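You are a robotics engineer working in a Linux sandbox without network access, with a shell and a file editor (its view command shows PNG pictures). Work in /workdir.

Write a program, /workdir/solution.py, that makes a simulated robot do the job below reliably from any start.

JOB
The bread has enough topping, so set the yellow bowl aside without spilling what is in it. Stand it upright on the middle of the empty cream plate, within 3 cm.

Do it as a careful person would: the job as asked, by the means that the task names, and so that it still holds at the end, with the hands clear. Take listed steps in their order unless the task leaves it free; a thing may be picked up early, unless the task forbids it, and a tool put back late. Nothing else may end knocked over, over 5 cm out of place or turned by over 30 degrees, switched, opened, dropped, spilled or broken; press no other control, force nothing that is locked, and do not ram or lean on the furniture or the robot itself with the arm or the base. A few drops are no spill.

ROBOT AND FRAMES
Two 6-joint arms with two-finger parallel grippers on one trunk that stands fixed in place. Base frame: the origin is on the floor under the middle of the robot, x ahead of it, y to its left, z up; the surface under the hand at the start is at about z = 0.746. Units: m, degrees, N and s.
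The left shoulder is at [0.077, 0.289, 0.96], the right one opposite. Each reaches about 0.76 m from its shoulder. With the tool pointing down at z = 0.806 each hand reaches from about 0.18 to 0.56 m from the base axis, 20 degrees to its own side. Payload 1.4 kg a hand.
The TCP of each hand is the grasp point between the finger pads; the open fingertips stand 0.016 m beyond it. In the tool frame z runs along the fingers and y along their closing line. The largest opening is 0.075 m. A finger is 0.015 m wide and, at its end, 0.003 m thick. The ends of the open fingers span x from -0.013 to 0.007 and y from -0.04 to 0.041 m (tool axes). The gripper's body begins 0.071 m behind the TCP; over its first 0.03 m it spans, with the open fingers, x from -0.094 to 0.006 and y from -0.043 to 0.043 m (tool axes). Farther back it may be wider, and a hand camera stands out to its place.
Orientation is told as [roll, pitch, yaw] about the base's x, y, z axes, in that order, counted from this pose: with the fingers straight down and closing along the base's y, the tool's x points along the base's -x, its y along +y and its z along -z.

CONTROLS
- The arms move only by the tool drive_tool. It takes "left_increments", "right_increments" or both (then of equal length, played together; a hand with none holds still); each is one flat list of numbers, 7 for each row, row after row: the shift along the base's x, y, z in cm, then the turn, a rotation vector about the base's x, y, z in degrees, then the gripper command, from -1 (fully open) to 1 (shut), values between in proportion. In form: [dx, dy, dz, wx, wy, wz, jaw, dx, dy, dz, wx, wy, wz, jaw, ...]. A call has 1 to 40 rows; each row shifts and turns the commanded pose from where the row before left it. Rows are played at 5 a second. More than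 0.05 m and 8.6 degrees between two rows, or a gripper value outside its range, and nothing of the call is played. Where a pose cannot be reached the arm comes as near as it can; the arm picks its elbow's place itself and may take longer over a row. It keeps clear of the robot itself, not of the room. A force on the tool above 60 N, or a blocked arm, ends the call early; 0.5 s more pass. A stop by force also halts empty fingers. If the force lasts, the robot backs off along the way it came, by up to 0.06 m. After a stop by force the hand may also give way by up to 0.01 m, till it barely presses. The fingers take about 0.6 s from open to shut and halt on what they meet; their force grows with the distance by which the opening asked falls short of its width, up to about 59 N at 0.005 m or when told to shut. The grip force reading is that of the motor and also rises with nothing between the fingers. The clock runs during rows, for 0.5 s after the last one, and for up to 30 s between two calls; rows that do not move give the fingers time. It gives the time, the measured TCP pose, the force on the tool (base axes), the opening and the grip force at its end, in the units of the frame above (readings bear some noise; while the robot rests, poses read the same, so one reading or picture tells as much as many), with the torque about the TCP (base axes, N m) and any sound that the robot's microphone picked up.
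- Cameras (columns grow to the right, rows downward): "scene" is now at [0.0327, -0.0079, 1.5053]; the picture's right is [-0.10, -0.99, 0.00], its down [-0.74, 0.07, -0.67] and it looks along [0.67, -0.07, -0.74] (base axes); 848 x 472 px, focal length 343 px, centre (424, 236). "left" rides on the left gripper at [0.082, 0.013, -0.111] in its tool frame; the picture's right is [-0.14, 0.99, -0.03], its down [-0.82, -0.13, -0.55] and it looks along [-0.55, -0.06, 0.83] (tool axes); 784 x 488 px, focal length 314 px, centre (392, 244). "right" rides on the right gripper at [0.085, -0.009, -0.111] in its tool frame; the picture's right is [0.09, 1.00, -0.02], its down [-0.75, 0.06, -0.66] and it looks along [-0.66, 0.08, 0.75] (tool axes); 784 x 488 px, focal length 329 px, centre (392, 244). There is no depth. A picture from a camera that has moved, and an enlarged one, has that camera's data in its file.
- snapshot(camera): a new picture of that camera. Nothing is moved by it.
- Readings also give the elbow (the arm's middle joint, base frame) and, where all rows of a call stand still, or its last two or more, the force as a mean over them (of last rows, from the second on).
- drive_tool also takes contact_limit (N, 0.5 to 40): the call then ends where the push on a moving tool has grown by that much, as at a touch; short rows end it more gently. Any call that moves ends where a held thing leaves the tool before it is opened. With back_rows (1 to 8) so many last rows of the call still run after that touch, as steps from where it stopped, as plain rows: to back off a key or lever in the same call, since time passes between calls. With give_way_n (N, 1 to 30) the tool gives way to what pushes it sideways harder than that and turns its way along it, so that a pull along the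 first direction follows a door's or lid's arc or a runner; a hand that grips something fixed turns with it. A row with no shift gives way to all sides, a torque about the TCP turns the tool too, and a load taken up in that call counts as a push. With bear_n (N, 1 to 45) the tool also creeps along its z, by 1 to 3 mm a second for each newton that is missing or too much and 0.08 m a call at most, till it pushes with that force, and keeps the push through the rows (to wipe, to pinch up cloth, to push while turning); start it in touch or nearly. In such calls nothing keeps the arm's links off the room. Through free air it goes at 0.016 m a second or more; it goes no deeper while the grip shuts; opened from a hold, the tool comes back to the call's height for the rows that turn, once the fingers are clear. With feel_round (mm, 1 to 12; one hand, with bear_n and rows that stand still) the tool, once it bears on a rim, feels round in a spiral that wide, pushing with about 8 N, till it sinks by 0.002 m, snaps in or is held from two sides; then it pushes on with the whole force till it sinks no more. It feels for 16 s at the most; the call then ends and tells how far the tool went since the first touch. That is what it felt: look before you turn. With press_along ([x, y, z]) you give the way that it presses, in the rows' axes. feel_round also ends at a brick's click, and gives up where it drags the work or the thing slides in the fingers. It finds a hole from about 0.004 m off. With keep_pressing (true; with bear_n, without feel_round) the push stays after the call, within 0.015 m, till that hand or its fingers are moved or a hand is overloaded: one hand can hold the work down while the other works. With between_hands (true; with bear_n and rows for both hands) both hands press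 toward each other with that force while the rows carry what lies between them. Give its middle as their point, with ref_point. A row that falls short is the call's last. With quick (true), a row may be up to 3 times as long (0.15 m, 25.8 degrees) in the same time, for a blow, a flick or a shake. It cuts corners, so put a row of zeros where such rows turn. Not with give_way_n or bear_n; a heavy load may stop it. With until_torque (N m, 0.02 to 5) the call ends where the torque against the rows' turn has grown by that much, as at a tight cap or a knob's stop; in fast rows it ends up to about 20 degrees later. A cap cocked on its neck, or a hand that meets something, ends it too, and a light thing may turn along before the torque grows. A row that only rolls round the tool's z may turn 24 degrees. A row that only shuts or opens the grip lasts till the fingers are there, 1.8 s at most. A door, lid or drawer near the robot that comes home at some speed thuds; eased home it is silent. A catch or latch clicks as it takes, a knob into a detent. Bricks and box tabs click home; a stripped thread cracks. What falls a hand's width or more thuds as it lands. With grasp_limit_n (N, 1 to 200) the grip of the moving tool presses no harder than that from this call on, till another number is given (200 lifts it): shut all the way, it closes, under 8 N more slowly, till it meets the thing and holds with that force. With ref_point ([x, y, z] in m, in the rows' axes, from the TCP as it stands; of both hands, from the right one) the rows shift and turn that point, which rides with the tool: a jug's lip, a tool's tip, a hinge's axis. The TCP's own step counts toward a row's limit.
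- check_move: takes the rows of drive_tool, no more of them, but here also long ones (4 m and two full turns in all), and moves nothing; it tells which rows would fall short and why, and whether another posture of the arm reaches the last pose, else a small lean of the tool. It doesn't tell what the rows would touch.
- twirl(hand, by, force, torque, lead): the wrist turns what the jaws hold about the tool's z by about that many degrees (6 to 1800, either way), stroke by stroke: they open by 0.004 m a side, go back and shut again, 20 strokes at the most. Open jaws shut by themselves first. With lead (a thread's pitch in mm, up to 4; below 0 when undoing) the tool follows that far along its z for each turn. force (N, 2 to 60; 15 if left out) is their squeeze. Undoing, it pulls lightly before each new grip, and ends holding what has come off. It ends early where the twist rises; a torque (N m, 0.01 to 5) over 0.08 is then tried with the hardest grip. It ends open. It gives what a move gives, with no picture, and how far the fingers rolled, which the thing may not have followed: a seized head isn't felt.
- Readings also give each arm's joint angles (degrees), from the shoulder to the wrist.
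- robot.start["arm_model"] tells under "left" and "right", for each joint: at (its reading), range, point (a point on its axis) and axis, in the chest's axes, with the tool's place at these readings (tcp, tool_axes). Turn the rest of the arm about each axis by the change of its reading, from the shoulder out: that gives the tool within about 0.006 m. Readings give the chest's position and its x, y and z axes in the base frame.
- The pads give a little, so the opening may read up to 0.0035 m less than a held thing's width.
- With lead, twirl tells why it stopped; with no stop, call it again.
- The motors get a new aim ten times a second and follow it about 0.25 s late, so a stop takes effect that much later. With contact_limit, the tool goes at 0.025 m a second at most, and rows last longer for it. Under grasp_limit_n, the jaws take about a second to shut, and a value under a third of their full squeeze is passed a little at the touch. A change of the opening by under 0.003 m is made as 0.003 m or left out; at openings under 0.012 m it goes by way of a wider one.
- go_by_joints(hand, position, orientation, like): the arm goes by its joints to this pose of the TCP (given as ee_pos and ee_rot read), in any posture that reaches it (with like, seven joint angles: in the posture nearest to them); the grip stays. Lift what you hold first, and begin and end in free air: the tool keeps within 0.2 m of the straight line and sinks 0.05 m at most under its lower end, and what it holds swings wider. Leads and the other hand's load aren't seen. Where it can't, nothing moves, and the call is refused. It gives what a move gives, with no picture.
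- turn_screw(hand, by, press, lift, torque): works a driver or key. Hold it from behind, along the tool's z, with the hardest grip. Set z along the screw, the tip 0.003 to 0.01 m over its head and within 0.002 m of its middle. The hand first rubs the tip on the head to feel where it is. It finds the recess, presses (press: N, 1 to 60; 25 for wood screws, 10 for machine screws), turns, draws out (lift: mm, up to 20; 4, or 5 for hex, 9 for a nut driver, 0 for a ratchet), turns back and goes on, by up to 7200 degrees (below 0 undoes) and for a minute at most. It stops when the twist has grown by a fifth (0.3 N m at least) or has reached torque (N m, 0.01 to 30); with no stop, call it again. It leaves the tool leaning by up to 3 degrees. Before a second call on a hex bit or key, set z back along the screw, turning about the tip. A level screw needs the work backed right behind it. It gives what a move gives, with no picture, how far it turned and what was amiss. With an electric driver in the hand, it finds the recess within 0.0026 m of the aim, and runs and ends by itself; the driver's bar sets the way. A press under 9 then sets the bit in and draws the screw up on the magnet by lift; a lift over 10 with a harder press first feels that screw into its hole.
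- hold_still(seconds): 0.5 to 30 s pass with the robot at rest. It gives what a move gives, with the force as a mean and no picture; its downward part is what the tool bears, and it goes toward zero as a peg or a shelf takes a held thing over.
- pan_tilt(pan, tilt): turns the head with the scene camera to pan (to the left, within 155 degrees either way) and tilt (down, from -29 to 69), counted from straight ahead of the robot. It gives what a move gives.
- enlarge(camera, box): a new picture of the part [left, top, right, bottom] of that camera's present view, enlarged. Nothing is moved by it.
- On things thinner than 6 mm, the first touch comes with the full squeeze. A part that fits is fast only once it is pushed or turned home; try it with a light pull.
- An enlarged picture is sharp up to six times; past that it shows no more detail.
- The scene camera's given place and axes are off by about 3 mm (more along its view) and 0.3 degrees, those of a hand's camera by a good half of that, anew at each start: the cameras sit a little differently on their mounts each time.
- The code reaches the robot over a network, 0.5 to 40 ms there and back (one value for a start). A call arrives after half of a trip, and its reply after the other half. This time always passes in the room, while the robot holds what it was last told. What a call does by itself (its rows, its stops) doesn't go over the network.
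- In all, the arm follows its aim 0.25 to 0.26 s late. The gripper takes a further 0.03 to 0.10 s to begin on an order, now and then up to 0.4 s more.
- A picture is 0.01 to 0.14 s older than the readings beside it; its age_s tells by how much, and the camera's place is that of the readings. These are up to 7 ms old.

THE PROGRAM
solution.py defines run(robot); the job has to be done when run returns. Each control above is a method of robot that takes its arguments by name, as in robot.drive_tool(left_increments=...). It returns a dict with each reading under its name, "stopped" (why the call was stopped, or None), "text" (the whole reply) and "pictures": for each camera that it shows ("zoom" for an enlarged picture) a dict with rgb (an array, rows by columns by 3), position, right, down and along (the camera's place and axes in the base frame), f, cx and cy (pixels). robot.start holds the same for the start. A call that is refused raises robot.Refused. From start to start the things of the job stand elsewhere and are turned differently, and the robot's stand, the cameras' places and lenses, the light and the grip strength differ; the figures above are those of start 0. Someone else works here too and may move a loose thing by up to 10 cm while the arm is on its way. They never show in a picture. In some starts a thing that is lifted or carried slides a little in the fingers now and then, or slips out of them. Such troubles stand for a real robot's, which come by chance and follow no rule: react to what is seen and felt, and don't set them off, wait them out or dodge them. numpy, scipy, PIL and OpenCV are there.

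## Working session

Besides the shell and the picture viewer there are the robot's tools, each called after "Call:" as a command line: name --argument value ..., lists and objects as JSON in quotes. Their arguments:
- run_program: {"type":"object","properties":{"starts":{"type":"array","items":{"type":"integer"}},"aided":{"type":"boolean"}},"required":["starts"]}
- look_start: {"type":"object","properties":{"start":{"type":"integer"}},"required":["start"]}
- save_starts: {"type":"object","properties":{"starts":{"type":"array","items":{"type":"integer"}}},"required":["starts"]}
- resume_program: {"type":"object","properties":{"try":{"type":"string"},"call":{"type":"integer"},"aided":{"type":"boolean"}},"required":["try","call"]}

Start 0 reads:
time: 0.0
left_ee_pos: [0.3138, 0.1175, 0.9521]
left_ee_rot: [0.3, -0.3, 0.1]
left_contact_force: [-0.6, -1.2, 0.0]
left_wrist_torque: [-0.04, 0.03, 0.0]
left_finger_gap: 0.075
left_grip_force: 0.1
left_joint angles: [31.7, 17.1, 0.0, 91.2, 71.7, 90.4, 31.7]
left_elbow: [0.1429, 0.249, 1.212]
right_ee_pos: [0.2858, -0.1722, 0.9948]
right_ee_rot: [0.3, 0.1, -0.1]
right_contact_force: [0.5, -0.6, 0.0]
right_wrist_torque: [-0.02, -0.01, -0.01]
right_finger_gap: 0.075
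right_grip_force: 0.0
right_joint angles: [25.2, 5.7, 0.0, 95.2, 79.0, 89.7, 25.3]
right_elbow: [0.1018, -0.28, 1.2229]
chest position: [-0.0001, -0.0001, 0.96]
chest axes: [[1.0, 0.0, 0.0], [0.0, 1.0, 0.0], [0.0, 0.0, 1.0]]
head pan, tilt: [-5.7, 47.6]
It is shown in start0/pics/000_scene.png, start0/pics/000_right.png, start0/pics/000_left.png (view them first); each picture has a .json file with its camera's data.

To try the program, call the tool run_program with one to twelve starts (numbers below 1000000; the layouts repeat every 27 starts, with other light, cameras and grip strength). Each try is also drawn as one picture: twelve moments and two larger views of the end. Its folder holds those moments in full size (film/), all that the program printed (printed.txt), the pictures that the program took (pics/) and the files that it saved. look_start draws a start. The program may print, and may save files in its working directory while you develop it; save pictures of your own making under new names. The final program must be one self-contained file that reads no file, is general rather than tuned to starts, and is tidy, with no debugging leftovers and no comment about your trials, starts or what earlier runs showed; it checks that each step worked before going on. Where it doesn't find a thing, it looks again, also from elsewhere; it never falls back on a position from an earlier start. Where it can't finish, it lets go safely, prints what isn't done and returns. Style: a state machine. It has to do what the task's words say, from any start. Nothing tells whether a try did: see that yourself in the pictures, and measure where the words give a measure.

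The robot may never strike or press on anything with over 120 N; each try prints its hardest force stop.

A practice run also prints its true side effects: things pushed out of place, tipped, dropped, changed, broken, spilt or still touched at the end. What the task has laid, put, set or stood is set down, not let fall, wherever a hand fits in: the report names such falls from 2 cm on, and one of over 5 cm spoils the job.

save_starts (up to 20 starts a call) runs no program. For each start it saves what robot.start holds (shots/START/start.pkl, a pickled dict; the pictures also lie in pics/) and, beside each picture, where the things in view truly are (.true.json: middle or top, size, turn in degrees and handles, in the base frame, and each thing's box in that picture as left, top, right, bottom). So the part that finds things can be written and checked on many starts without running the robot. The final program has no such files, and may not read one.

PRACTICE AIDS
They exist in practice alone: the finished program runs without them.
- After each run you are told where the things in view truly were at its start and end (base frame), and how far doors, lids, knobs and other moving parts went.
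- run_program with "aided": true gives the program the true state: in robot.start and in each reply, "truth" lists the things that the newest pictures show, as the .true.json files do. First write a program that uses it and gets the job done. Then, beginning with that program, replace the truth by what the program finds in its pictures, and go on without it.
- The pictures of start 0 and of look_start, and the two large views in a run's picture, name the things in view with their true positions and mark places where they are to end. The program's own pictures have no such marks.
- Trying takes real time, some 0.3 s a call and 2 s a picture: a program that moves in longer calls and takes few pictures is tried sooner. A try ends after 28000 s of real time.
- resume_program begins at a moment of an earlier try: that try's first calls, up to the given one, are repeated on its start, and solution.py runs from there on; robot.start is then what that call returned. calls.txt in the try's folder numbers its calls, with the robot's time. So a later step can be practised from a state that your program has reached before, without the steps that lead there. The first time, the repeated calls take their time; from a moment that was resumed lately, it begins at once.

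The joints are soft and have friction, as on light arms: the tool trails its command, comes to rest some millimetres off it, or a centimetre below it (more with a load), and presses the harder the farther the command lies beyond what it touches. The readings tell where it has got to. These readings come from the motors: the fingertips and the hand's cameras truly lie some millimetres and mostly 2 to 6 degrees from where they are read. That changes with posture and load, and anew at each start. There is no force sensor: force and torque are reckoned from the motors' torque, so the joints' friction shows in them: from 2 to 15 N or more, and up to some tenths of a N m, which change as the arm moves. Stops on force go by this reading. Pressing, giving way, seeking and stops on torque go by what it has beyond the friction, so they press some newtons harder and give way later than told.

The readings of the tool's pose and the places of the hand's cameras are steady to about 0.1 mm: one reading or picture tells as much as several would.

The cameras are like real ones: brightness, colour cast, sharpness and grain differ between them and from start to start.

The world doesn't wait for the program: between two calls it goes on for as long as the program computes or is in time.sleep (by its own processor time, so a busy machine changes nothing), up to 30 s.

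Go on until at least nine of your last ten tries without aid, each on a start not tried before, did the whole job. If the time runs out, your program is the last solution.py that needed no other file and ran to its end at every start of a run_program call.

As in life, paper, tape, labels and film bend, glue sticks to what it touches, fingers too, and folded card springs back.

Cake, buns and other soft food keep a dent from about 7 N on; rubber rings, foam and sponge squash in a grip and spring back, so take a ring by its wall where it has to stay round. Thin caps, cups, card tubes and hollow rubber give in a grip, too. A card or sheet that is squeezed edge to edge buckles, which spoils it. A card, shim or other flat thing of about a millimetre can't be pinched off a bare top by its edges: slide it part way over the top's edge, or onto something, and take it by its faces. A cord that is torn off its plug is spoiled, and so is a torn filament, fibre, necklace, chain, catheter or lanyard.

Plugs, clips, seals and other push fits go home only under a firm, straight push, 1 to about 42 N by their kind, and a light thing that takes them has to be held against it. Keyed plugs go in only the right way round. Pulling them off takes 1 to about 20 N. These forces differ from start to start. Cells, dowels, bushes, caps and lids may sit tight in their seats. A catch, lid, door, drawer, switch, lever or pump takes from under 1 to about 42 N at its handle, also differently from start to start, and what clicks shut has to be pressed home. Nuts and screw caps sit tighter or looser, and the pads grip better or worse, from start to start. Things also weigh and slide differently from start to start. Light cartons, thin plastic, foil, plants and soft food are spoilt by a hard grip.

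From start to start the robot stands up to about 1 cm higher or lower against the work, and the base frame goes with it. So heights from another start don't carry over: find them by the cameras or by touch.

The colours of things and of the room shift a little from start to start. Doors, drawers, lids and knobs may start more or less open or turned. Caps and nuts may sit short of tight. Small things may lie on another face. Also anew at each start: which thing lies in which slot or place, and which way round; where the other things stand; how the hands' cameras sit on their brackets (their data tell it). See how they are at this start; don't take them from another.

```bash
cd /workdir; ls -laR . | head -50; cat start0/pics/*.json; nproc; python3 -V
```

```text
.:
total 16
drwxr-xr-x  4 agent agent 4096 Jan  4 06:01 .
drwxr-xr-x 22 root  root  4096 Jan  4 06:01 ..
drwxr-xr-x  2 agent agent 4096 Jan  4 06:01 pics
drwxr-xr-x  3 agent agent 4096 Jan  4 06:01 start0

./pics:
total 8
drwxr-xr-x 2 agent agent 4096 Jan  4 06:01 .
drwxr-xr-x 4 agent agent 4096 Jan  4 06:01 ..

./start0:
total 12
drwxr-xr-x 3 agent agent 4096 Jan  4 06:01 .
drwxr-xr-x 4 agent agent 4096 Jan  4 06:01 ..
drwxr-xr-x 2 agent agent 4096 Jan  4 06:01 pics

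./start0/pics:
total 1372
drwxr-xr-x 2 agent agent   4096 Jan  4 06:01 .
drwxr-xr-x 3 agent agent   4096 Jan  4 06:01 ..
-rw-r--r-- 1 agent agent    199 Jan  1  1970 000_left.json
-rw-r--r-- 1 agent agent 415022 Jan  1  1970 000_left.png
-rw-r--r-- 1 agent agent    198 Jan  1  1970 000_right.json
-rw-r--r-- 1 agent agent 441666 Jan  1  1970 000_right.png
-rw-r--r-- 1 agent agent    198 Jan  1  1970 000_scene.json
-rw-r--r-- 1 agent agent 522354 Jan  1  1970 000_scene.png
{"position": [0.2323, 0.1295, 1.0615], "right": [0.1394, 0.9897, 0.0326], "down": [0.8199, -0.1338, 0.5566], "along": [0.5552, -0.0509, -0.8301], "f": 314.5, "cx": 392.0, "cy": 244.0, "age_s": 0.033}{"position": [0.2003, -0.1818, 1.1071], "right": [-0.0904, 0.9955, 0.0253], "down": [0.7476, 0.0512, 0.6621], "along": [0.6579, 0.0788, -0.749], "f": 328.9, "cx": 392.0, "cy": 244.0, "age_s": 0.031}{"position": [0.0327, -0.0079, 1.5053], "right": [-0.0998, -0.995, 0.0], "down": [-0.7353, 0.0738, -0.6737], "along": [0.6704, -0.0672, -0.739], "f": 342.8, "cx": 424.0, "cy": 236.0, "age_s": 0.021}2
Python 3.13.15
```

View /workdir/start0/pics/000_scene.png

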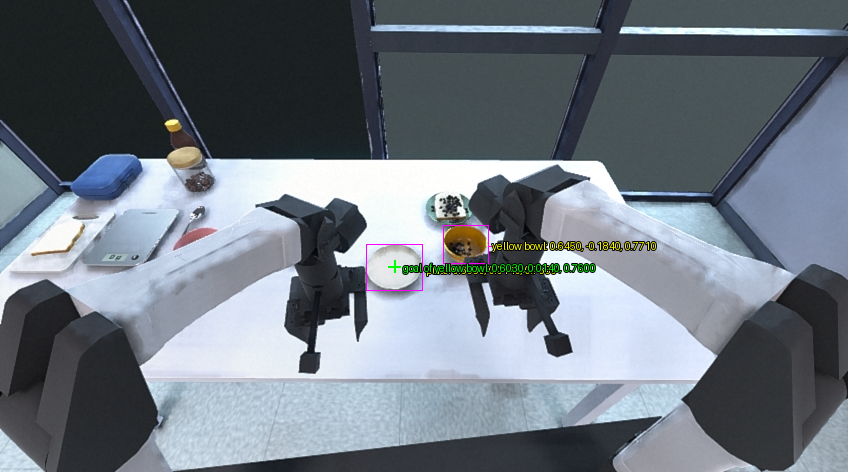

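View /workdir/start0/pics/000_right.png

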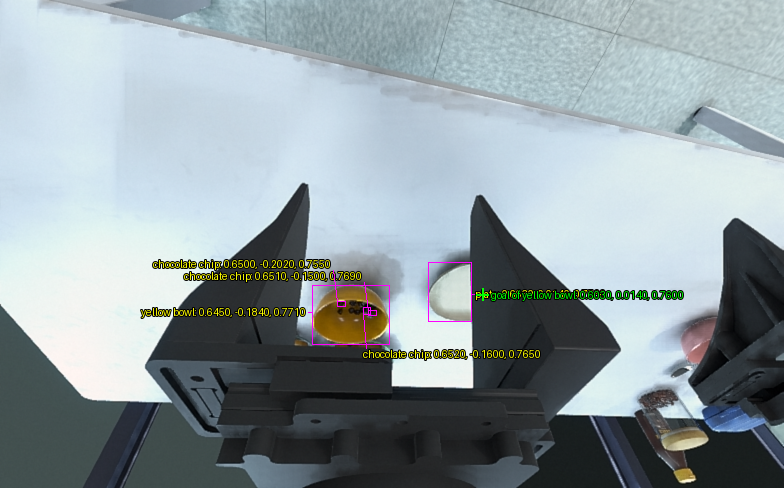

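View /workdir/start0/pics/000_left.png

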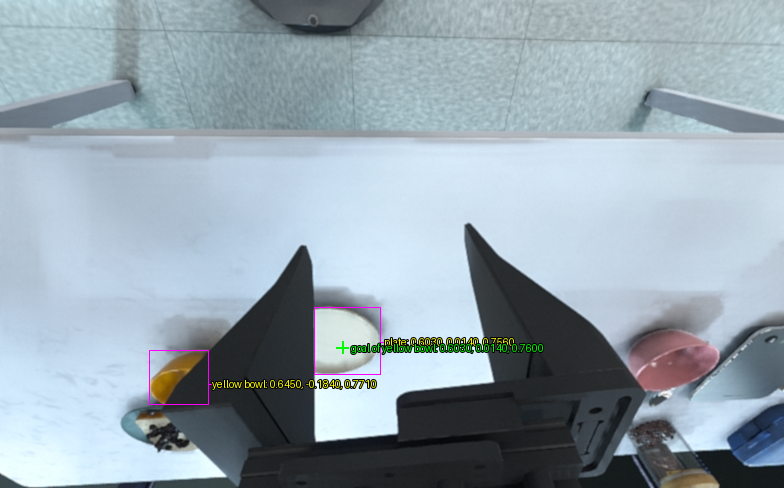

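Call:
save_starts --starts '[0,1,2,3,4,5,6,7,8,9,10,11,12,13]'

```text
shots/0: start.pkl, pics/000_scene.true.json, pics/000_right.true.json, pics/000_left.true.json
shots/1: start.pkl, pics/000_scene.true.json, pics/000_right.true.json, pics/000_left.true.json
shots/2: start.pkl, pics/000_scene.true.json, pics/000_right.true.json, pics/000_left.true.json
shots/3: start.pkl, pics/000_scene.true.json, pics/000_right.true.json, pics/000_left.true.json
shots/4: start.pkl, pics/000_scene.true.json, pics/000_right.true.json, pics/000_left.true.json
shots/5: start.pkl, pics/000_scene.true.json, pics/000_right.true.json, pics/000_left.true.json
shots/6: start.pkl, pics/000_scene.true.json, pics/000_right.true.json, pics/000_left.true.json
shots/7: start.pkl, pics/000_scene.true.json, pics/000_right.true.json, pics/000_left.true.json
shots/8: start.pkl, pics/000_scene.true.json, pics/000_right.true.json, pics/000_left.true.json
shots/9: start.pkl, pics/000_scene.true.json, pics/000_right.true.json, pics/000_left.true.json
shots/10: start.pkl, pics/000_scene.true.json, pics/000_right.true.json, pics/000_left.true.json
shots/11: start.pkl, pics/000_scene.true.json, pics/000_right.true.json, pics/000_left.true.json
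shots/12: start.pkl, pics/000_scene.true.json, pics/000_right.true.json, pics/000_left.true.json
shots/13: start.pkl, pics/000_scene.true.json, pics/000_right.true.json, pics/000_left.true.json
```

```bash
cd /workdir; ls -R shots/0; cat shots/0/pics/000_scene.true.json; echo; python3 -c "
import pickle,pprint
d=pickle.load(open('shots/0/start.pkl','rb'))
for k,v in d.items():
    if k=='pictures':
        for c,p in v.items(): print(c,{a:(b.shape if a=='rgb' else b) for a,b in p.items()})
    else: print(k, ':', v)
"
python3 -c "
import json
for s in range(14):
    t=json.load(open(f'shots/{s}/pics/000_scene.true.json'))
    print(s,t if s<0 else '', len(t))
"
```

```text
shots/0:
pics
start.pkl

shots/0/pics:
000_left.json
000_left.png
000_left.true.json
000_right.json
000_right.png
000_right.true.json
000_scene.json
000_scene.png
000_scene.true.json
{"time_s": 0.0, "things": [{"name": "yellow bowl", "centre": [0.645, -0.184, 0.771], "size": [0.121, 0.119, 0.05], "yaw": 133.0, "tilt": 0, "foot_top_z": [0.746, 0.796], "box": [443, 225, 488, 263]}, {"name": "plate", "centre": [0.603, 0.014, 0.756], "size": [0.15, 0.15, 0.019], "yaw": -97.0, "tilt": 0, "foot_top_z": [0.746, 0.765], "box": [366, 244, 422, 290]}, {"name": "chocolate chip", "centre": [0.651, -0.15, 0.769], "size": [0.012, 0.012, 0.008], "yaw": -162.0, "tilt": 132, "foot_top_z": [0.761, 0.776]}, {"name": "chocolate chip", "centre": [0.652, -0.16, 0.765], "size": [0.011, 0.011, 0.008], "yaw": -70.0, "tilt": 109, "foot_top_z": [0.758, 0.772]}, {"name": "chocolate chip", "centre": [0.65, -0.202, 0.755], "size": [0.012, 0.012, 0.007], "yaw": 133.0, "tilt": 0, "foot_top_z": [0.752, 0.759]}]}
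stopped : None
text : time: 0.0
left_ee_pos: [0.3138, 0.1175, 0.9521]
left_ee_rot: [0.3, -0.3, 0.1]
left_contact_force: [-0.6, -1.2, 0.0]
left_wrist_torque: [-0.04, 0.03, 0.0]
left_finger_gap: 0.075
left_grip_force: 0.1
left_joint angles: [31.7, 17.1, 0.0, 91.2, 71.7, 90.4, 31.7]
left_elbow: [0.1429, 0.249, 1.212]
right_ee_pos: [0.2858, -0.1722, 0.9948]
right_ee_rot: [0.3, 0.1, -0.1]
right_contact_force: [0.5, -0.6, 0.0]
right_wrist_torque: [-0.02, -0.01, -0.01]
right_finger_gap: 0.075
right_grip_force: 0.0
right_joint angles: [25.2, 5.7, 0.0, 95.2, 79.0, 89.7, 25.3]
right_elbow: [0.1018, -0.28, 1.2229]
chest position: [-0.0001, -0.0001, 0.96]
chest axes: [[1.0, 0.0, 0.0], [0.0, 1.0, 0.0], [0.0, 0.0, 1.0]]
head pan, tilt: [-5.7, 47.6]
time : 0.0
left_ee_pos : [0.3138, 0.1175, 0.9521]
left_ee_rot : [0.3, -0.3, 0.1]
left_contact_force : [-0.6, -1.2, 0.0]
left_wrist_torque : [-0.04, 0.03, 0.0]
left_finger_gap : 0.075
left_grip_force : 0.1
left_joint angles : [31.7, 17.1, 0.0, 91.2, 71.7, 90.4, 31.7]
left_elbow : [0.1429, 0.249, 1.212]
right_ee_pos : [0.2858, -0.1722, 0.9948]
right_ee_rot : [0.3, 0.1, -0.1]
right_contact_force : [0.5, -0.6, 0.0]
right_wrist_torque : [-0.02, -0.01, -0.01]
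right_finger_gap : 0.075
right_grip_force : 0.0
right_joint angles : [25.2, 5.7, 0.0, 95.2, 79.0, 89.7, 25.3]
right_elbow : [0.1018, -0.28, 1.2229]
chest position : [-0.0001, -0.0001, 0.96]
chest axes : [[1.0, 0.0, 0.0], [0.0, 1.0, 0.0], [0.0, 0.0, 1.0]]
head pan, tilt : [-5.7, 47.6]
scene {'position': array([ 0.0327, -0.0079,  1.5053]), 'right': array([-0.0998, -0.995 ,  0.    ]), 'down': array([-0.7353,  0.0738, -0.6737]), 'along': array([ 0.6704, -0.0672, -0.739 ]), 'f': 342.8, 'cx': 424.0, 'cy': 236.0, 'age_s': 0.021, 'rgb': (472, 848, 3)}
right {'position': array([ 0.2003, -0.1818,  1.1071]), 'right': array([-0.0904,  0.9955,  0.0253]), 'down': array([0.7476, 0.0512, 0.6621]), 'along': array([ 0.6579,  0.0788, -0.749 ]), 'f': 328.9, 'cx': 392.0, 'cy': 244.0, 'age_s': 0.031, 'rgb': (488, 784, 3)}
left {'position': array([0.2323, 0.1295, 1.0615]), 'right': array([0.1394, 0.9897, 0.0326]), 'down': array([ 0.8199, -0.1338,  0.5566]), 'along': array([ 0.5552, -0.0509, -0.8301]), 'f': 314.5, 'cx': 392.0, 'cy': 244.0, 'age_s': 0.033, 'rgb': (488, 784, 3)}
arm_model : {'left': {'at': [31.66, 17.08, 0.0, 91.18, 71.66, 90.37, 31.74], 'range': [[-148.0, 173.0], [-88.0, 118.0], [0.0, 0.0], [2.0, 175.0], [-88.0, 88.0], [2.0, 178.0], [-118.0, 118.0]], 'point': [[0.06, 0.3, -0.0409], [0.077, 0.2895, 0.0], [0.077, 0.2895, 0.0], [0.143, 0.2488, 0.2524], [0.3571, 0.1168, 0.2326], [0.3908, 0.0961, 0.1586], [0.3573, 0.117, 0.1233]], 'axis': [[0.0, 0.0, -1.0], [0.5248, 0.8512, 0.0], [0.0, 0.0, 0.0], [0.5248, 0.8512, 0.0], [0.5248, 0.8512, 0.0], [0.8512, -0.5248, 0.0013], [-0.0045, -0.0048, 1.0]], 'slides': [False, False, False, False, False, False, False], 'tcp': [0.3139, 0.1175, -0.0079], 'tool_axes': [[-1.0, -0.0014, -0.0045], [-0.0014, 1.0, 0.0048], [0.0045, 0.0048, -1.0]]}, 'right':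 {'at': [25.18, 5.7, 0.0, 95.24, 78.99, 89.71, 25.28], 'range': [[-148.0, 173.0], [-88.0, 118.0], [0.0, 0.0], [2.0, 175.0], [-88.0, 88.0], [2.0, 178.0], [-118.0, 118.0]], 'point': [[0.06, -0.3, -0.0409], [0.0781, -0.2915, 0.0], [0.0781, -0.2915, 0.0], [0.1018, -0.2803, 0.2627], [0.3298, -0.1731, 0.2751], [0.3657, -0.1563, 0.2012], [0.3299, -0.1729, 0.1658]], 'axis': [[0.0, 0.0, 1.0], [-0.4255, 0.905, 0.0], [0.0, 0.0, 0.0], [-0.4255, 0.905, 0.0], [-0.4255, 0.905, 0.0], [-0.905, -0.4255, -0.0014], [-0.0009, 0.0051, -1.0]], 'slides': [False, False, False, False, False, False, False], 'tcp': [0.2858, -0.1722, 0.0349], 'tool_axes': [[-1.0, 0.0017, 0.0009], [0.0018, 1.0, 0.0051], [-0.0009, 0.0051, -1.0]]}}
0  2
1  2
2  2
3  2
4  2
5  2
6  2
7  2
8  2
9  2
10  2
11  2
12  2
13  2
```

```bash
cd /workdir; python3 -c "
import json,pickle
for s in range(14):
    t=json.load(open(f'shots/{s}/pics/000_scene.true.json'))['things']
    d=pickle.load(open(f'shots/{s}/start.pkl','rb'))
    print(s,d['left_ee_pos'],d['right_ee_pos'],d['head pan, tilt'],d['pictures']['scene']['f'],d['pictures']['scene']['rgb'].shape)
    for x in t:
        if x['name']!='chocolate chip': print('    ',x)
    print('    chips',[ (x['centre']) for x in t if x['name']=='chocolate chip'])
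"
python3 -c "
from PIL import Image
for k,ss in enumerate([range(1,7),range(7,13)]):
    M=Image.new('RGB',(848*2,472*3))
    for i,s in enumerate(ss):
        M.paste(Image.open(f'shots/{s}/pics/000_scene.png'),(848*(i%2),472*(i//2)))
    M.save(f'/tmp/m{k}.png')
"
```

```text
0 [0.3138, 0.1175, 0.9521] [0.2858, -0.1722, 0.9948] [-5.7, 47.6] 342.8 (472, 848, 3)
     {'name': 'yellow bowl', 'centre': [0.645, -0.184, 0.771], 'size': [0.121, 0.119, 0.05], 'yaw': 133.0, 'tilt': 0, 'foot_top_z': [0.746, 0.796], 'box': [443, 225, 488, 263]}
     {'name': 'plate', 'centre': [0.603, 0.014, 0.756], 'size': [0.15, 0.15, 0.019], 'yaw': -97.0, 'tilt': 0, 'foot_top_z': [0.746, 0.765], 'box': [366, 244, 422, 290]}
    chips [[0.651, -0.15, 0.769], [0.652, -0.16, 0.765], [0.65, -0.202, 0.755]]
1 [0.3476, 0.189, 0.9578] [0.273, -0.4537, 0.9561] [4.3, 61.8] 343.1 (472, 848, 3)
     {'name': 'yellow bowl', 'centre': [0.433, -0.141, 0.776], 'size': [0.121, 0.119, 0.05], 'yaw': -28.0, 'tilt': 0, 'foot_top_z': [0.751, 0.801], 'box': [475, 200, 528, 248]}
     {'name': 'plate', 'centre': [0.545, 0.195, 0.761], 'size': [0.15, 0.15, 0.019], 'yaw': 9.0, 'tilt': 0, 'foot_top_z': [0.751, 0.77], 'box': [337, 160, 395, 208]}
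    chips [[0.424, -0.179, 0.768], [0.438, -0.175, 0.774], [0.426, -0.171, 0.765], [0.431, -0.176, 0.762], [0.434, -0.167, 0.77], [0.419, -0.166, 0.761], [0.41, -0.16, 0.761], [0.423, -0.125, 0.761], [0.445, -0.171, 0.761], [0.441, -0.125, 0.761], [0.436, -0.163, 0.76], [0.411, -0.148, 0.761], [0.448, -0.161, 0.764], [0.437, -0.155, 0.761]]
2 [0.3594, 0.1655, 0.9477] [0.3241, -0.5297, 0.9488] [-7.0, 66.1] 284.3 (472, 848, 3)
     {'name': 'yellow bowl', 'centre': [0.523, -0.219, 0.766], 'size': [0.121, 0.119, 0.05], 'yaw': -74.0, 'tilt': 0, 'foot_top_z': [0.741, 0.791], 'box': [454, 151, 495, 188]}
     {'name': 'plate', 'centre': [0.571, 0.198, 0.751], 'size': [0.15, 0.15, 0.019], 'yaw': 83.0, 'tilt': 0, 'foot_top_z': [0.741, 0.76], 'box': [315, 158, 361, 197]}
    chips [[0.531, -0.223, 0.75], [0.541, -0.214, 0.751], [0.512, -0.19, 0.752], [0.528, -0.201, 0.75]]
3 [0.3021, 0.1397, 0.9869] [0.271, -0.4497, 0.9558] [8.5, 47.8] 301.1 (472, 848, 3)
     {'name': 'yellow bowl', 'centre': [0.564, -0.134, 0.777], 'size': [0.121, 0.119, 0.05], 'yaw': -151.0, 'tilt': 0, 'foot_top_z': [0.752, 0.801], 'box': [481, 254, 525, 292]}
     {'name': 'plate', 'centre': [0.622, 0.206, 0.761], 'size': [0.15, 0.15, 0.019], 'yaw': -67.0, 'tilt': 0, 'foot_top_z': [0.752, 0.771], 'box': [392, 232, 415, 252]}
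    chips [[0.569, -0.112, 0.762]]
4 [0.3112, 0.1167, 0.9571] [0.2609, -0.4618, 1.0167] [-17.4, 49.1] 308.8 (472, 848, 3)
     {'name': 'yellow bowl', 'centre': [0.476, -0.155, 0.776], 'size': [0.121, 0.119, 0.05], 'yaw': -175.0, 'tilt': 0, 'foot_top_z': [0.751, 0.8], 'box': [399, 257, 444, 298]}
     {'name': 'plate', 'centre': [0.624, 0.153, 0.76], 'size': [0.15, 0.15, 0.019], 'yaw': 164.0, 'tilt': 0, 'foot_top_z': [0.751, 0.77], 'box': [290, 247, 331, 273]}
    chips [[0.453, -0.13, 0.773], [0.462, -0.119, 0.767], [0.45, -0.129, 0.763], [0.461, -0.135, 0.77], [0.473, -0.127, 0.76], [0.461, -0.139, 0.76], [0.452, -0.147, 0.763], [0.484, -0.127, 0.761], [0.464, -0.146, 0.76], [0.49, -0.138, 0.76], [0.477, -0.151, 0.76], [0.471, -0.162, 0.76], [0.506, -0.149, 0.761], [0.493, -0.163, 0.76]]
5 [0.2857, 0.173, 0.9884] [0.2779, -0.4425, 0.9568] [-7.0, 45.9] 311.4 (472, 848, 3)
     {'name': 'yellow bowl', 'centre': [0.516, -0.127, 0.777], 'size': [0.121, 0.119, 0.05], 'yaw': 135.0, 'tilt': 0, 'foot_top_z': [0.752, 0.802], 'box': [423, 267, 468, 308]}
     {'name': 'plate', 'centre': [0.529, 0.233, 0.762], 'size': [0.15, 0.15, 0.019], 'yaw': 14.0, 'tilt': 0, 'foot_top_z': [0.752, 0.771], 'box': [313, 279, 342, 327]}
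    chips [[0.521, -0.093, 0.775], [0.519, -0.091, 0.765], [0.507, -0.104, 0.765], [0.503, -0.14, 0.762], [0.522, -0.103, 0.771], [0.535, -0.094, 0.769], [0.519, -0.105, 0.762], [0.521, -0.146, 0.762], [0.515, -0.113, 0.762], [0.536, -0.107, 0.762], [0.54, -0.147, 0.763], [0.52, -0.126, 0.762], [0.538, -0.127, 0.762]]
6 [0.3251, 0.0735, 0.9546] [0.2723, -0.5781, 0.9544] [0.7, 46.0] 359.9 (472, 848, 3)
     {'name': 'yellow bowl', 'centre': [0.535, -0.277, 0.772], 'size': [0.121, 0.119, 0.05], 'yaw': 151.0, 'tilt': 0, 'foot_top_z': [0.747, 0.797], 'box': [519, 273, 572, 320]}
     {'name': 'plate', 'centre': [0.599, 0.022, 0.757], 'size': [0.15, 0.15, 0.019], 'yaw': -177.0, 'tilt': 0, 'foot_top_z': [0.747, 0.766], 'box': [399, 257, 449, 304]}
    chips [[0.53, -0.242, 0.77], [0.528, -0.24, 0.76], [0.544, -0.239, 0.764], [0.534, -0.251, 0.766], [0.531, -0.254, 0.756], [0.545, -0.293, 0.756], [0.548, -0.251, 0.757], [0.53, -0.263, 0.757]]
7 [0.3172, 0.0979, 0.9547] [0.2879, -0.5633, 0.9559] [-10.5, 45.1] 317.8 (472, 848, 3)
     {'name': 'yellow bowl', 'centre': [0.524, -0.278, 0.773], 'size': [0.121, 0.119, 0.05], 'yaw': -135.0, 'tilt': 0, 'foot_top_z': [0.748, 0.798], 'box': [463, 265, 508, 305]}
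     {'name': 'plate', 'centre': [0.638, 0.091, 0.758], 'size': [0.15, 0.15, 0.019], 'yaw': 76.0, 'tilt': 0, 'foot_top_z': [0.748, 0.767], 'box': [330, 257, 376, 293]}
    chips [[0.537, -0.29, 0.758], [0.512, -0.251, 0.758], [0.523, -0.255, 0.758]]
8 [0.3643, 0.2194, 0.9585] [0.3172, -0.1024, 0.9592] [23.5, 51.1] 380.6 (472, 848, 3)
     {'name': 'yellow bowl', 'centre': [0.557, -0.059, 0.777], 'size': [0.121, 0.119, 0.05], 'yaw': 45.0, 'tilt': 0, 'foot_top_z': [0.752, 0.801], 'box': [529, 253, 580, 304]}
     {'name': 'plate', 'centre': [0.561, 0.158, 0.761], 'size': [0.15, 0.15, 0.019], 'yaw': 154.0, 'tilt': 0, 'foot_top_z': [0.752, 0.771], 'box': [431, 227, 494, 278]}
    chips [[0.537, -0.083, 0.762], [0.544, -0.046, 0.761], [0.557, -0.081, 0.761], [0.558, -0.063, 0.761], [0.556, -0.05, 0.761], [0.568, -0.086, 0.762], [0.571, -0.059, 0.761], [0.581, -0.065, 0.771], [0.577, -0.079, 0.761], [0.572, -0.044, 0.761], [0.583, -0.074, 0.765], [0.58, -0.05, 0.764], [0.591, -0.064, 0.774], [0.59, -0.078, 0.768]]
9 [0.3031, 0.1422, 0.9575] [0.2726, -0.455, 0.9834] [-15.4, 67.0] 331.4 (472, 848, 3)
     {'name': 'yellow bowl', 'centre': [0.576, -0.148, 0.776], 'size': [0.121, 0.119, 0.05], 'yaw': 138.0, 'tilt': 0, 'foot_top_z': [0.752, 0.801], 'box': [392, 115, 440, 158]}
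     {'name': 'plate', 'centre': [0.511, 0.204, 0.761], 'size': [0.15, 0.15, 0.019], 'yaw': 53.0, 'tilt': 0, 'foot_top_z': [0.752, 0.771], 'box': [272, 183, 307, 220]}
    chips []
10 [0.3022, 0.1399, 0.9881] [0.2786, -0.4443, 0.951] [7.8, 47.3] 312.4 (472, 848, 3)
     {'name': 'yellow bowl', 'centre': [0.54, -0.081, 0.772], 'size': [0.121, 0.119, 0.05], 'yaw': -166.0, 'tilt': 0, 'foot_top_z': [0.747, 0.796], 'box': [458, 262, 502, 302]}
     {'name': 'plate', 'centre': [0.677, 0.199, 0.756], 'size': [0.15, 0.15, 0.019], 'yaw': -104.0, 'tilt': 0, 'foot_top_z': [0.747, 0.766], 'box': [387, 228, 415, 253]}
    chips [[0.513, -0.059, 0.769], [0.522, -0.063, 0.766], [0.544, -0.052, 0.757], [0.551, -0.061, 0.757], [0.536, -0.089, 0.756], [0.569, -0.07, 0.757], [0.545, -0.099, 0.756]]
11 [0.2915, 0.1579, 1.0248] [0.2621, -0.4644, 0.9922] [21.4, 58.1] 320.4 (472, 848, 3)
     {'name': 'yellow bowl', 'centre': [0.515, -0.135, 0.783], 'size': [0.121, 0.119, 0.05], 'yaw': 15.0, 'tilt': 0, 'foot_top_z': [0.758, 0.808], 'box': [529, 223, 579, 268]}
     {'name': 'plate', 'centre': [0.531, 0.13, 0.768], 'size': [0.15, 0.15, 0.019], 'yaw': -71.0, 'tilt': 0, 'foot_top_z': [0.758, 0.777], 'box': [427, 193, 482, 238]}
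    chips [[0.51, -0.118, 0.768], [0.519, -0.127, 0.768]]
12 [0.3228, 0.0877, 0.9662] [0.242, -0.4855, 0.9905] [-17.8, 55.1] 366.9 (472, 848, 3)
     {'name': 'yellow bowl', 'centre': [0.507, -0.279, 0.785], 'size': [0.121, 0.119, 0.05], 'yaw': 9.0, 'tilt': 0, 'foot_top_z': [0.76, 0.809], 'box': [438, 196, 489, 240]}
     {'name': 'plate', 'centre': [0.532, 0.157, 0.769], 'size': [0.15, 0.15, 0.019], 'yaw': 163.0, 'tilt': 0, 'foot_top_z': [0.76, 0.779], 'box': [280, 246, 314, 289]}
    chips [[0.494, -0.298, 0.769], [0.523, -0.315, 0.776], [0.512, -0.307, 0.769], [0.519, -0.307, 0.773], [0.523, -0.299, 0.779], [0.532, -0.303, 0.782], [0.506, -0.283, 0.769], [0.523, -0.295, 0.769], [0.519, -0.287, 0.769], [0.534, -0.304, 0.772], [0.535, -0.295, 0.769], [0.531, -0.286, 0.772], [0.528, -0.276, 0.769], [0.54, -0.282, 0.77]]
13 [0.298, 0.1518, 0.9979] [0.3602, -0.1601, 0.9501] [19.2, 62.3] 387.9 (472, 848, 3)
     {'name': 'yellow bowl', 'centre': [0.437, -0.121, 0.769], 'size': [0.121, 0.119, 0.05], 'yaw': -6.0, 'tilt': 0, 'foot_top_z': [0.744, 0.794], 'box': [531, 213, 593, 270]}
     {'name': 'plate', 'centre': [0.588, 0.194, 0.754], 'size': [0.15, 0.15, 0.019], 'yaw': 48.0, 'tilt': 0, 'foot_top_z': [0.744, 0.763], 'box': [434, 156, 467, 180]}
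    chips [[0.406, -0.121, 0.754], [0.454, -0.15, 0.767], [0.443, -0.159, 0.761], [0.447, -0.144, 0.763], [0.423, -0.146, 0.754], [0.42, -0.135, 0.754], [0.442, -0.151, 0.758], [0.434, -0.149, 0.754], [0.421, -0.11, 0.753], [0.449, -0.153, 0.755], [0.435, -0.125, 0.753], [0.446, -0.132, 0.753], [0.448, -0.14, 0.753], [0.443, -0.115, 0.753]]
```

View /tmp/m0.png

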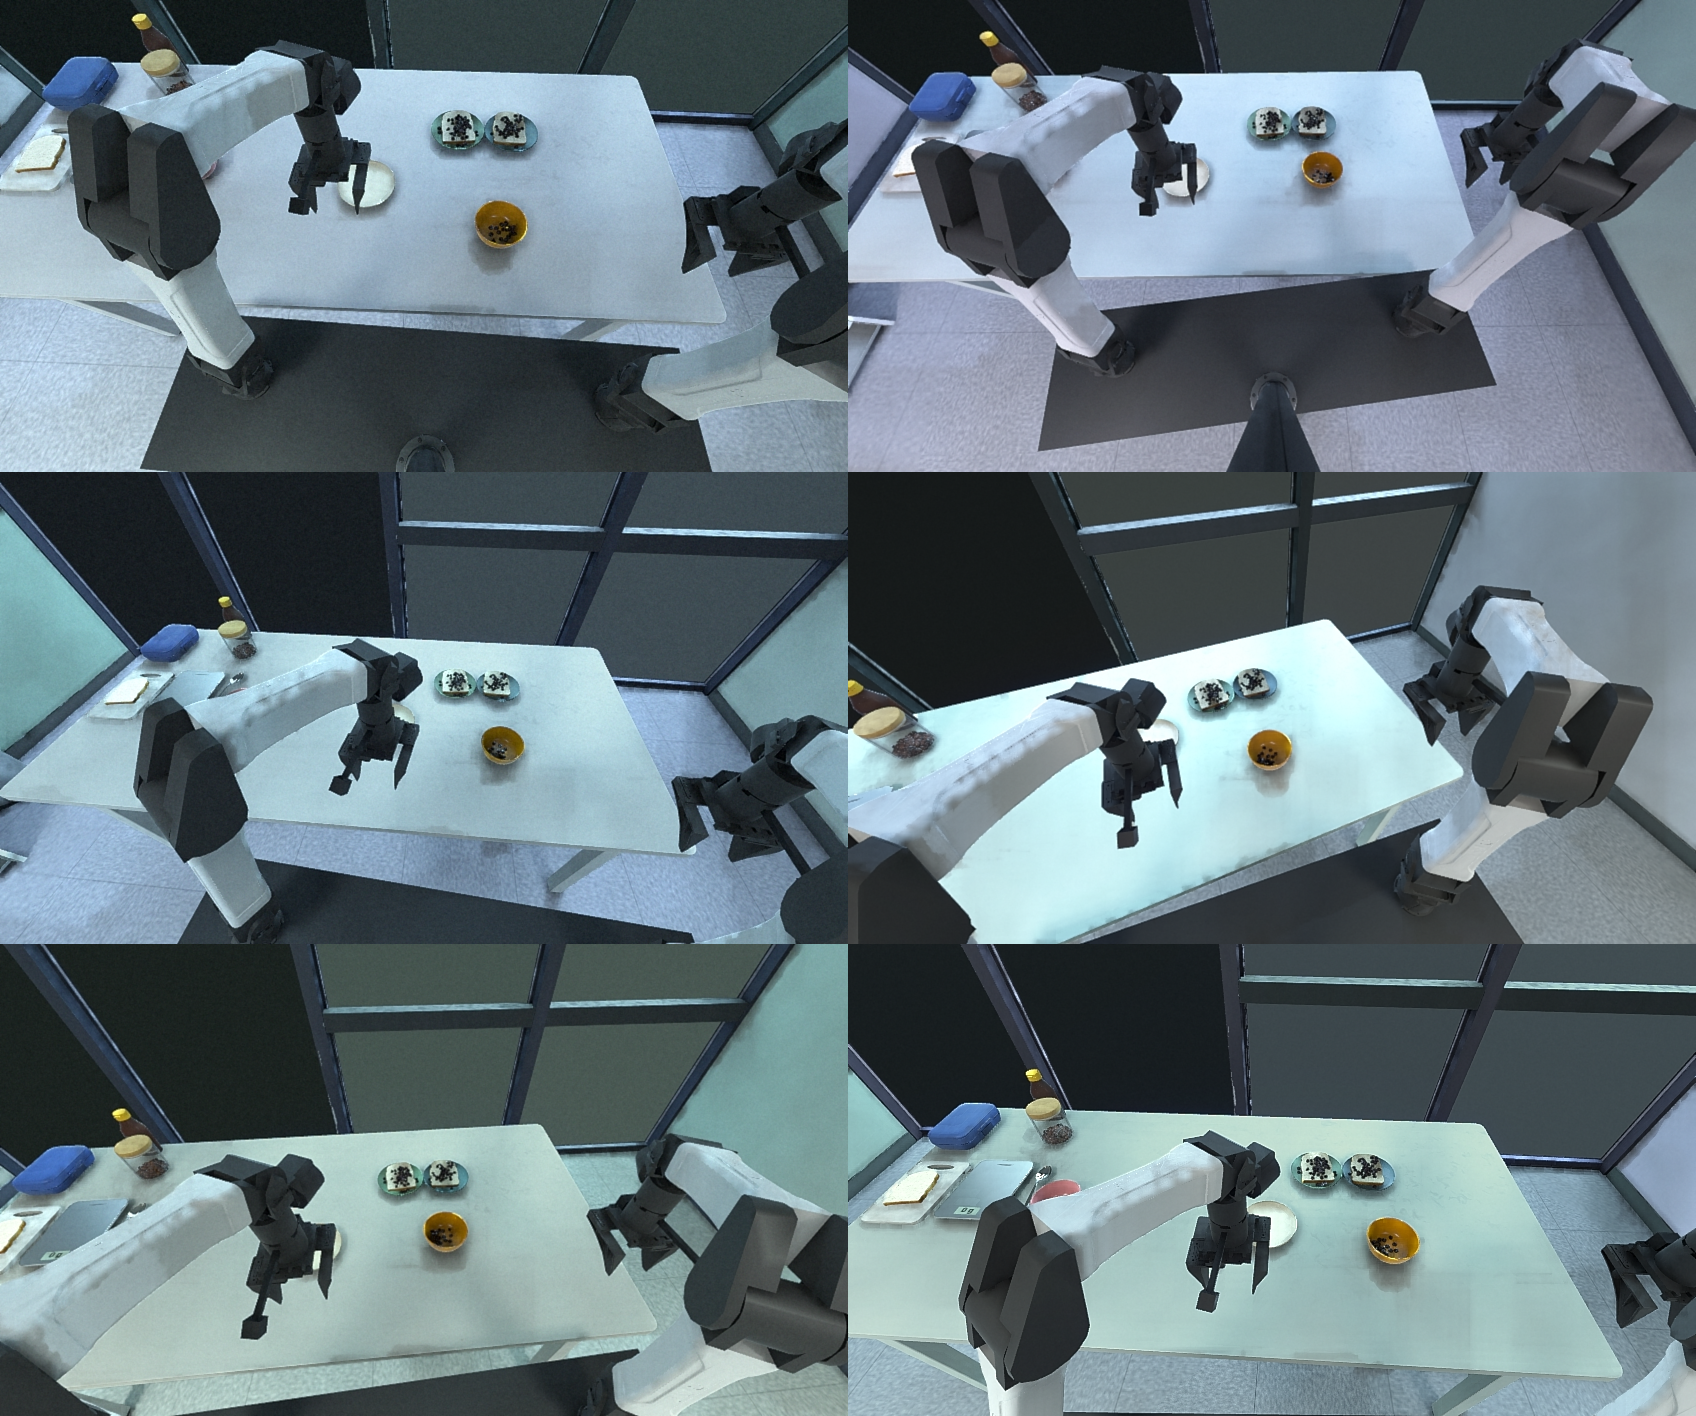

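View /tmp/m1.png

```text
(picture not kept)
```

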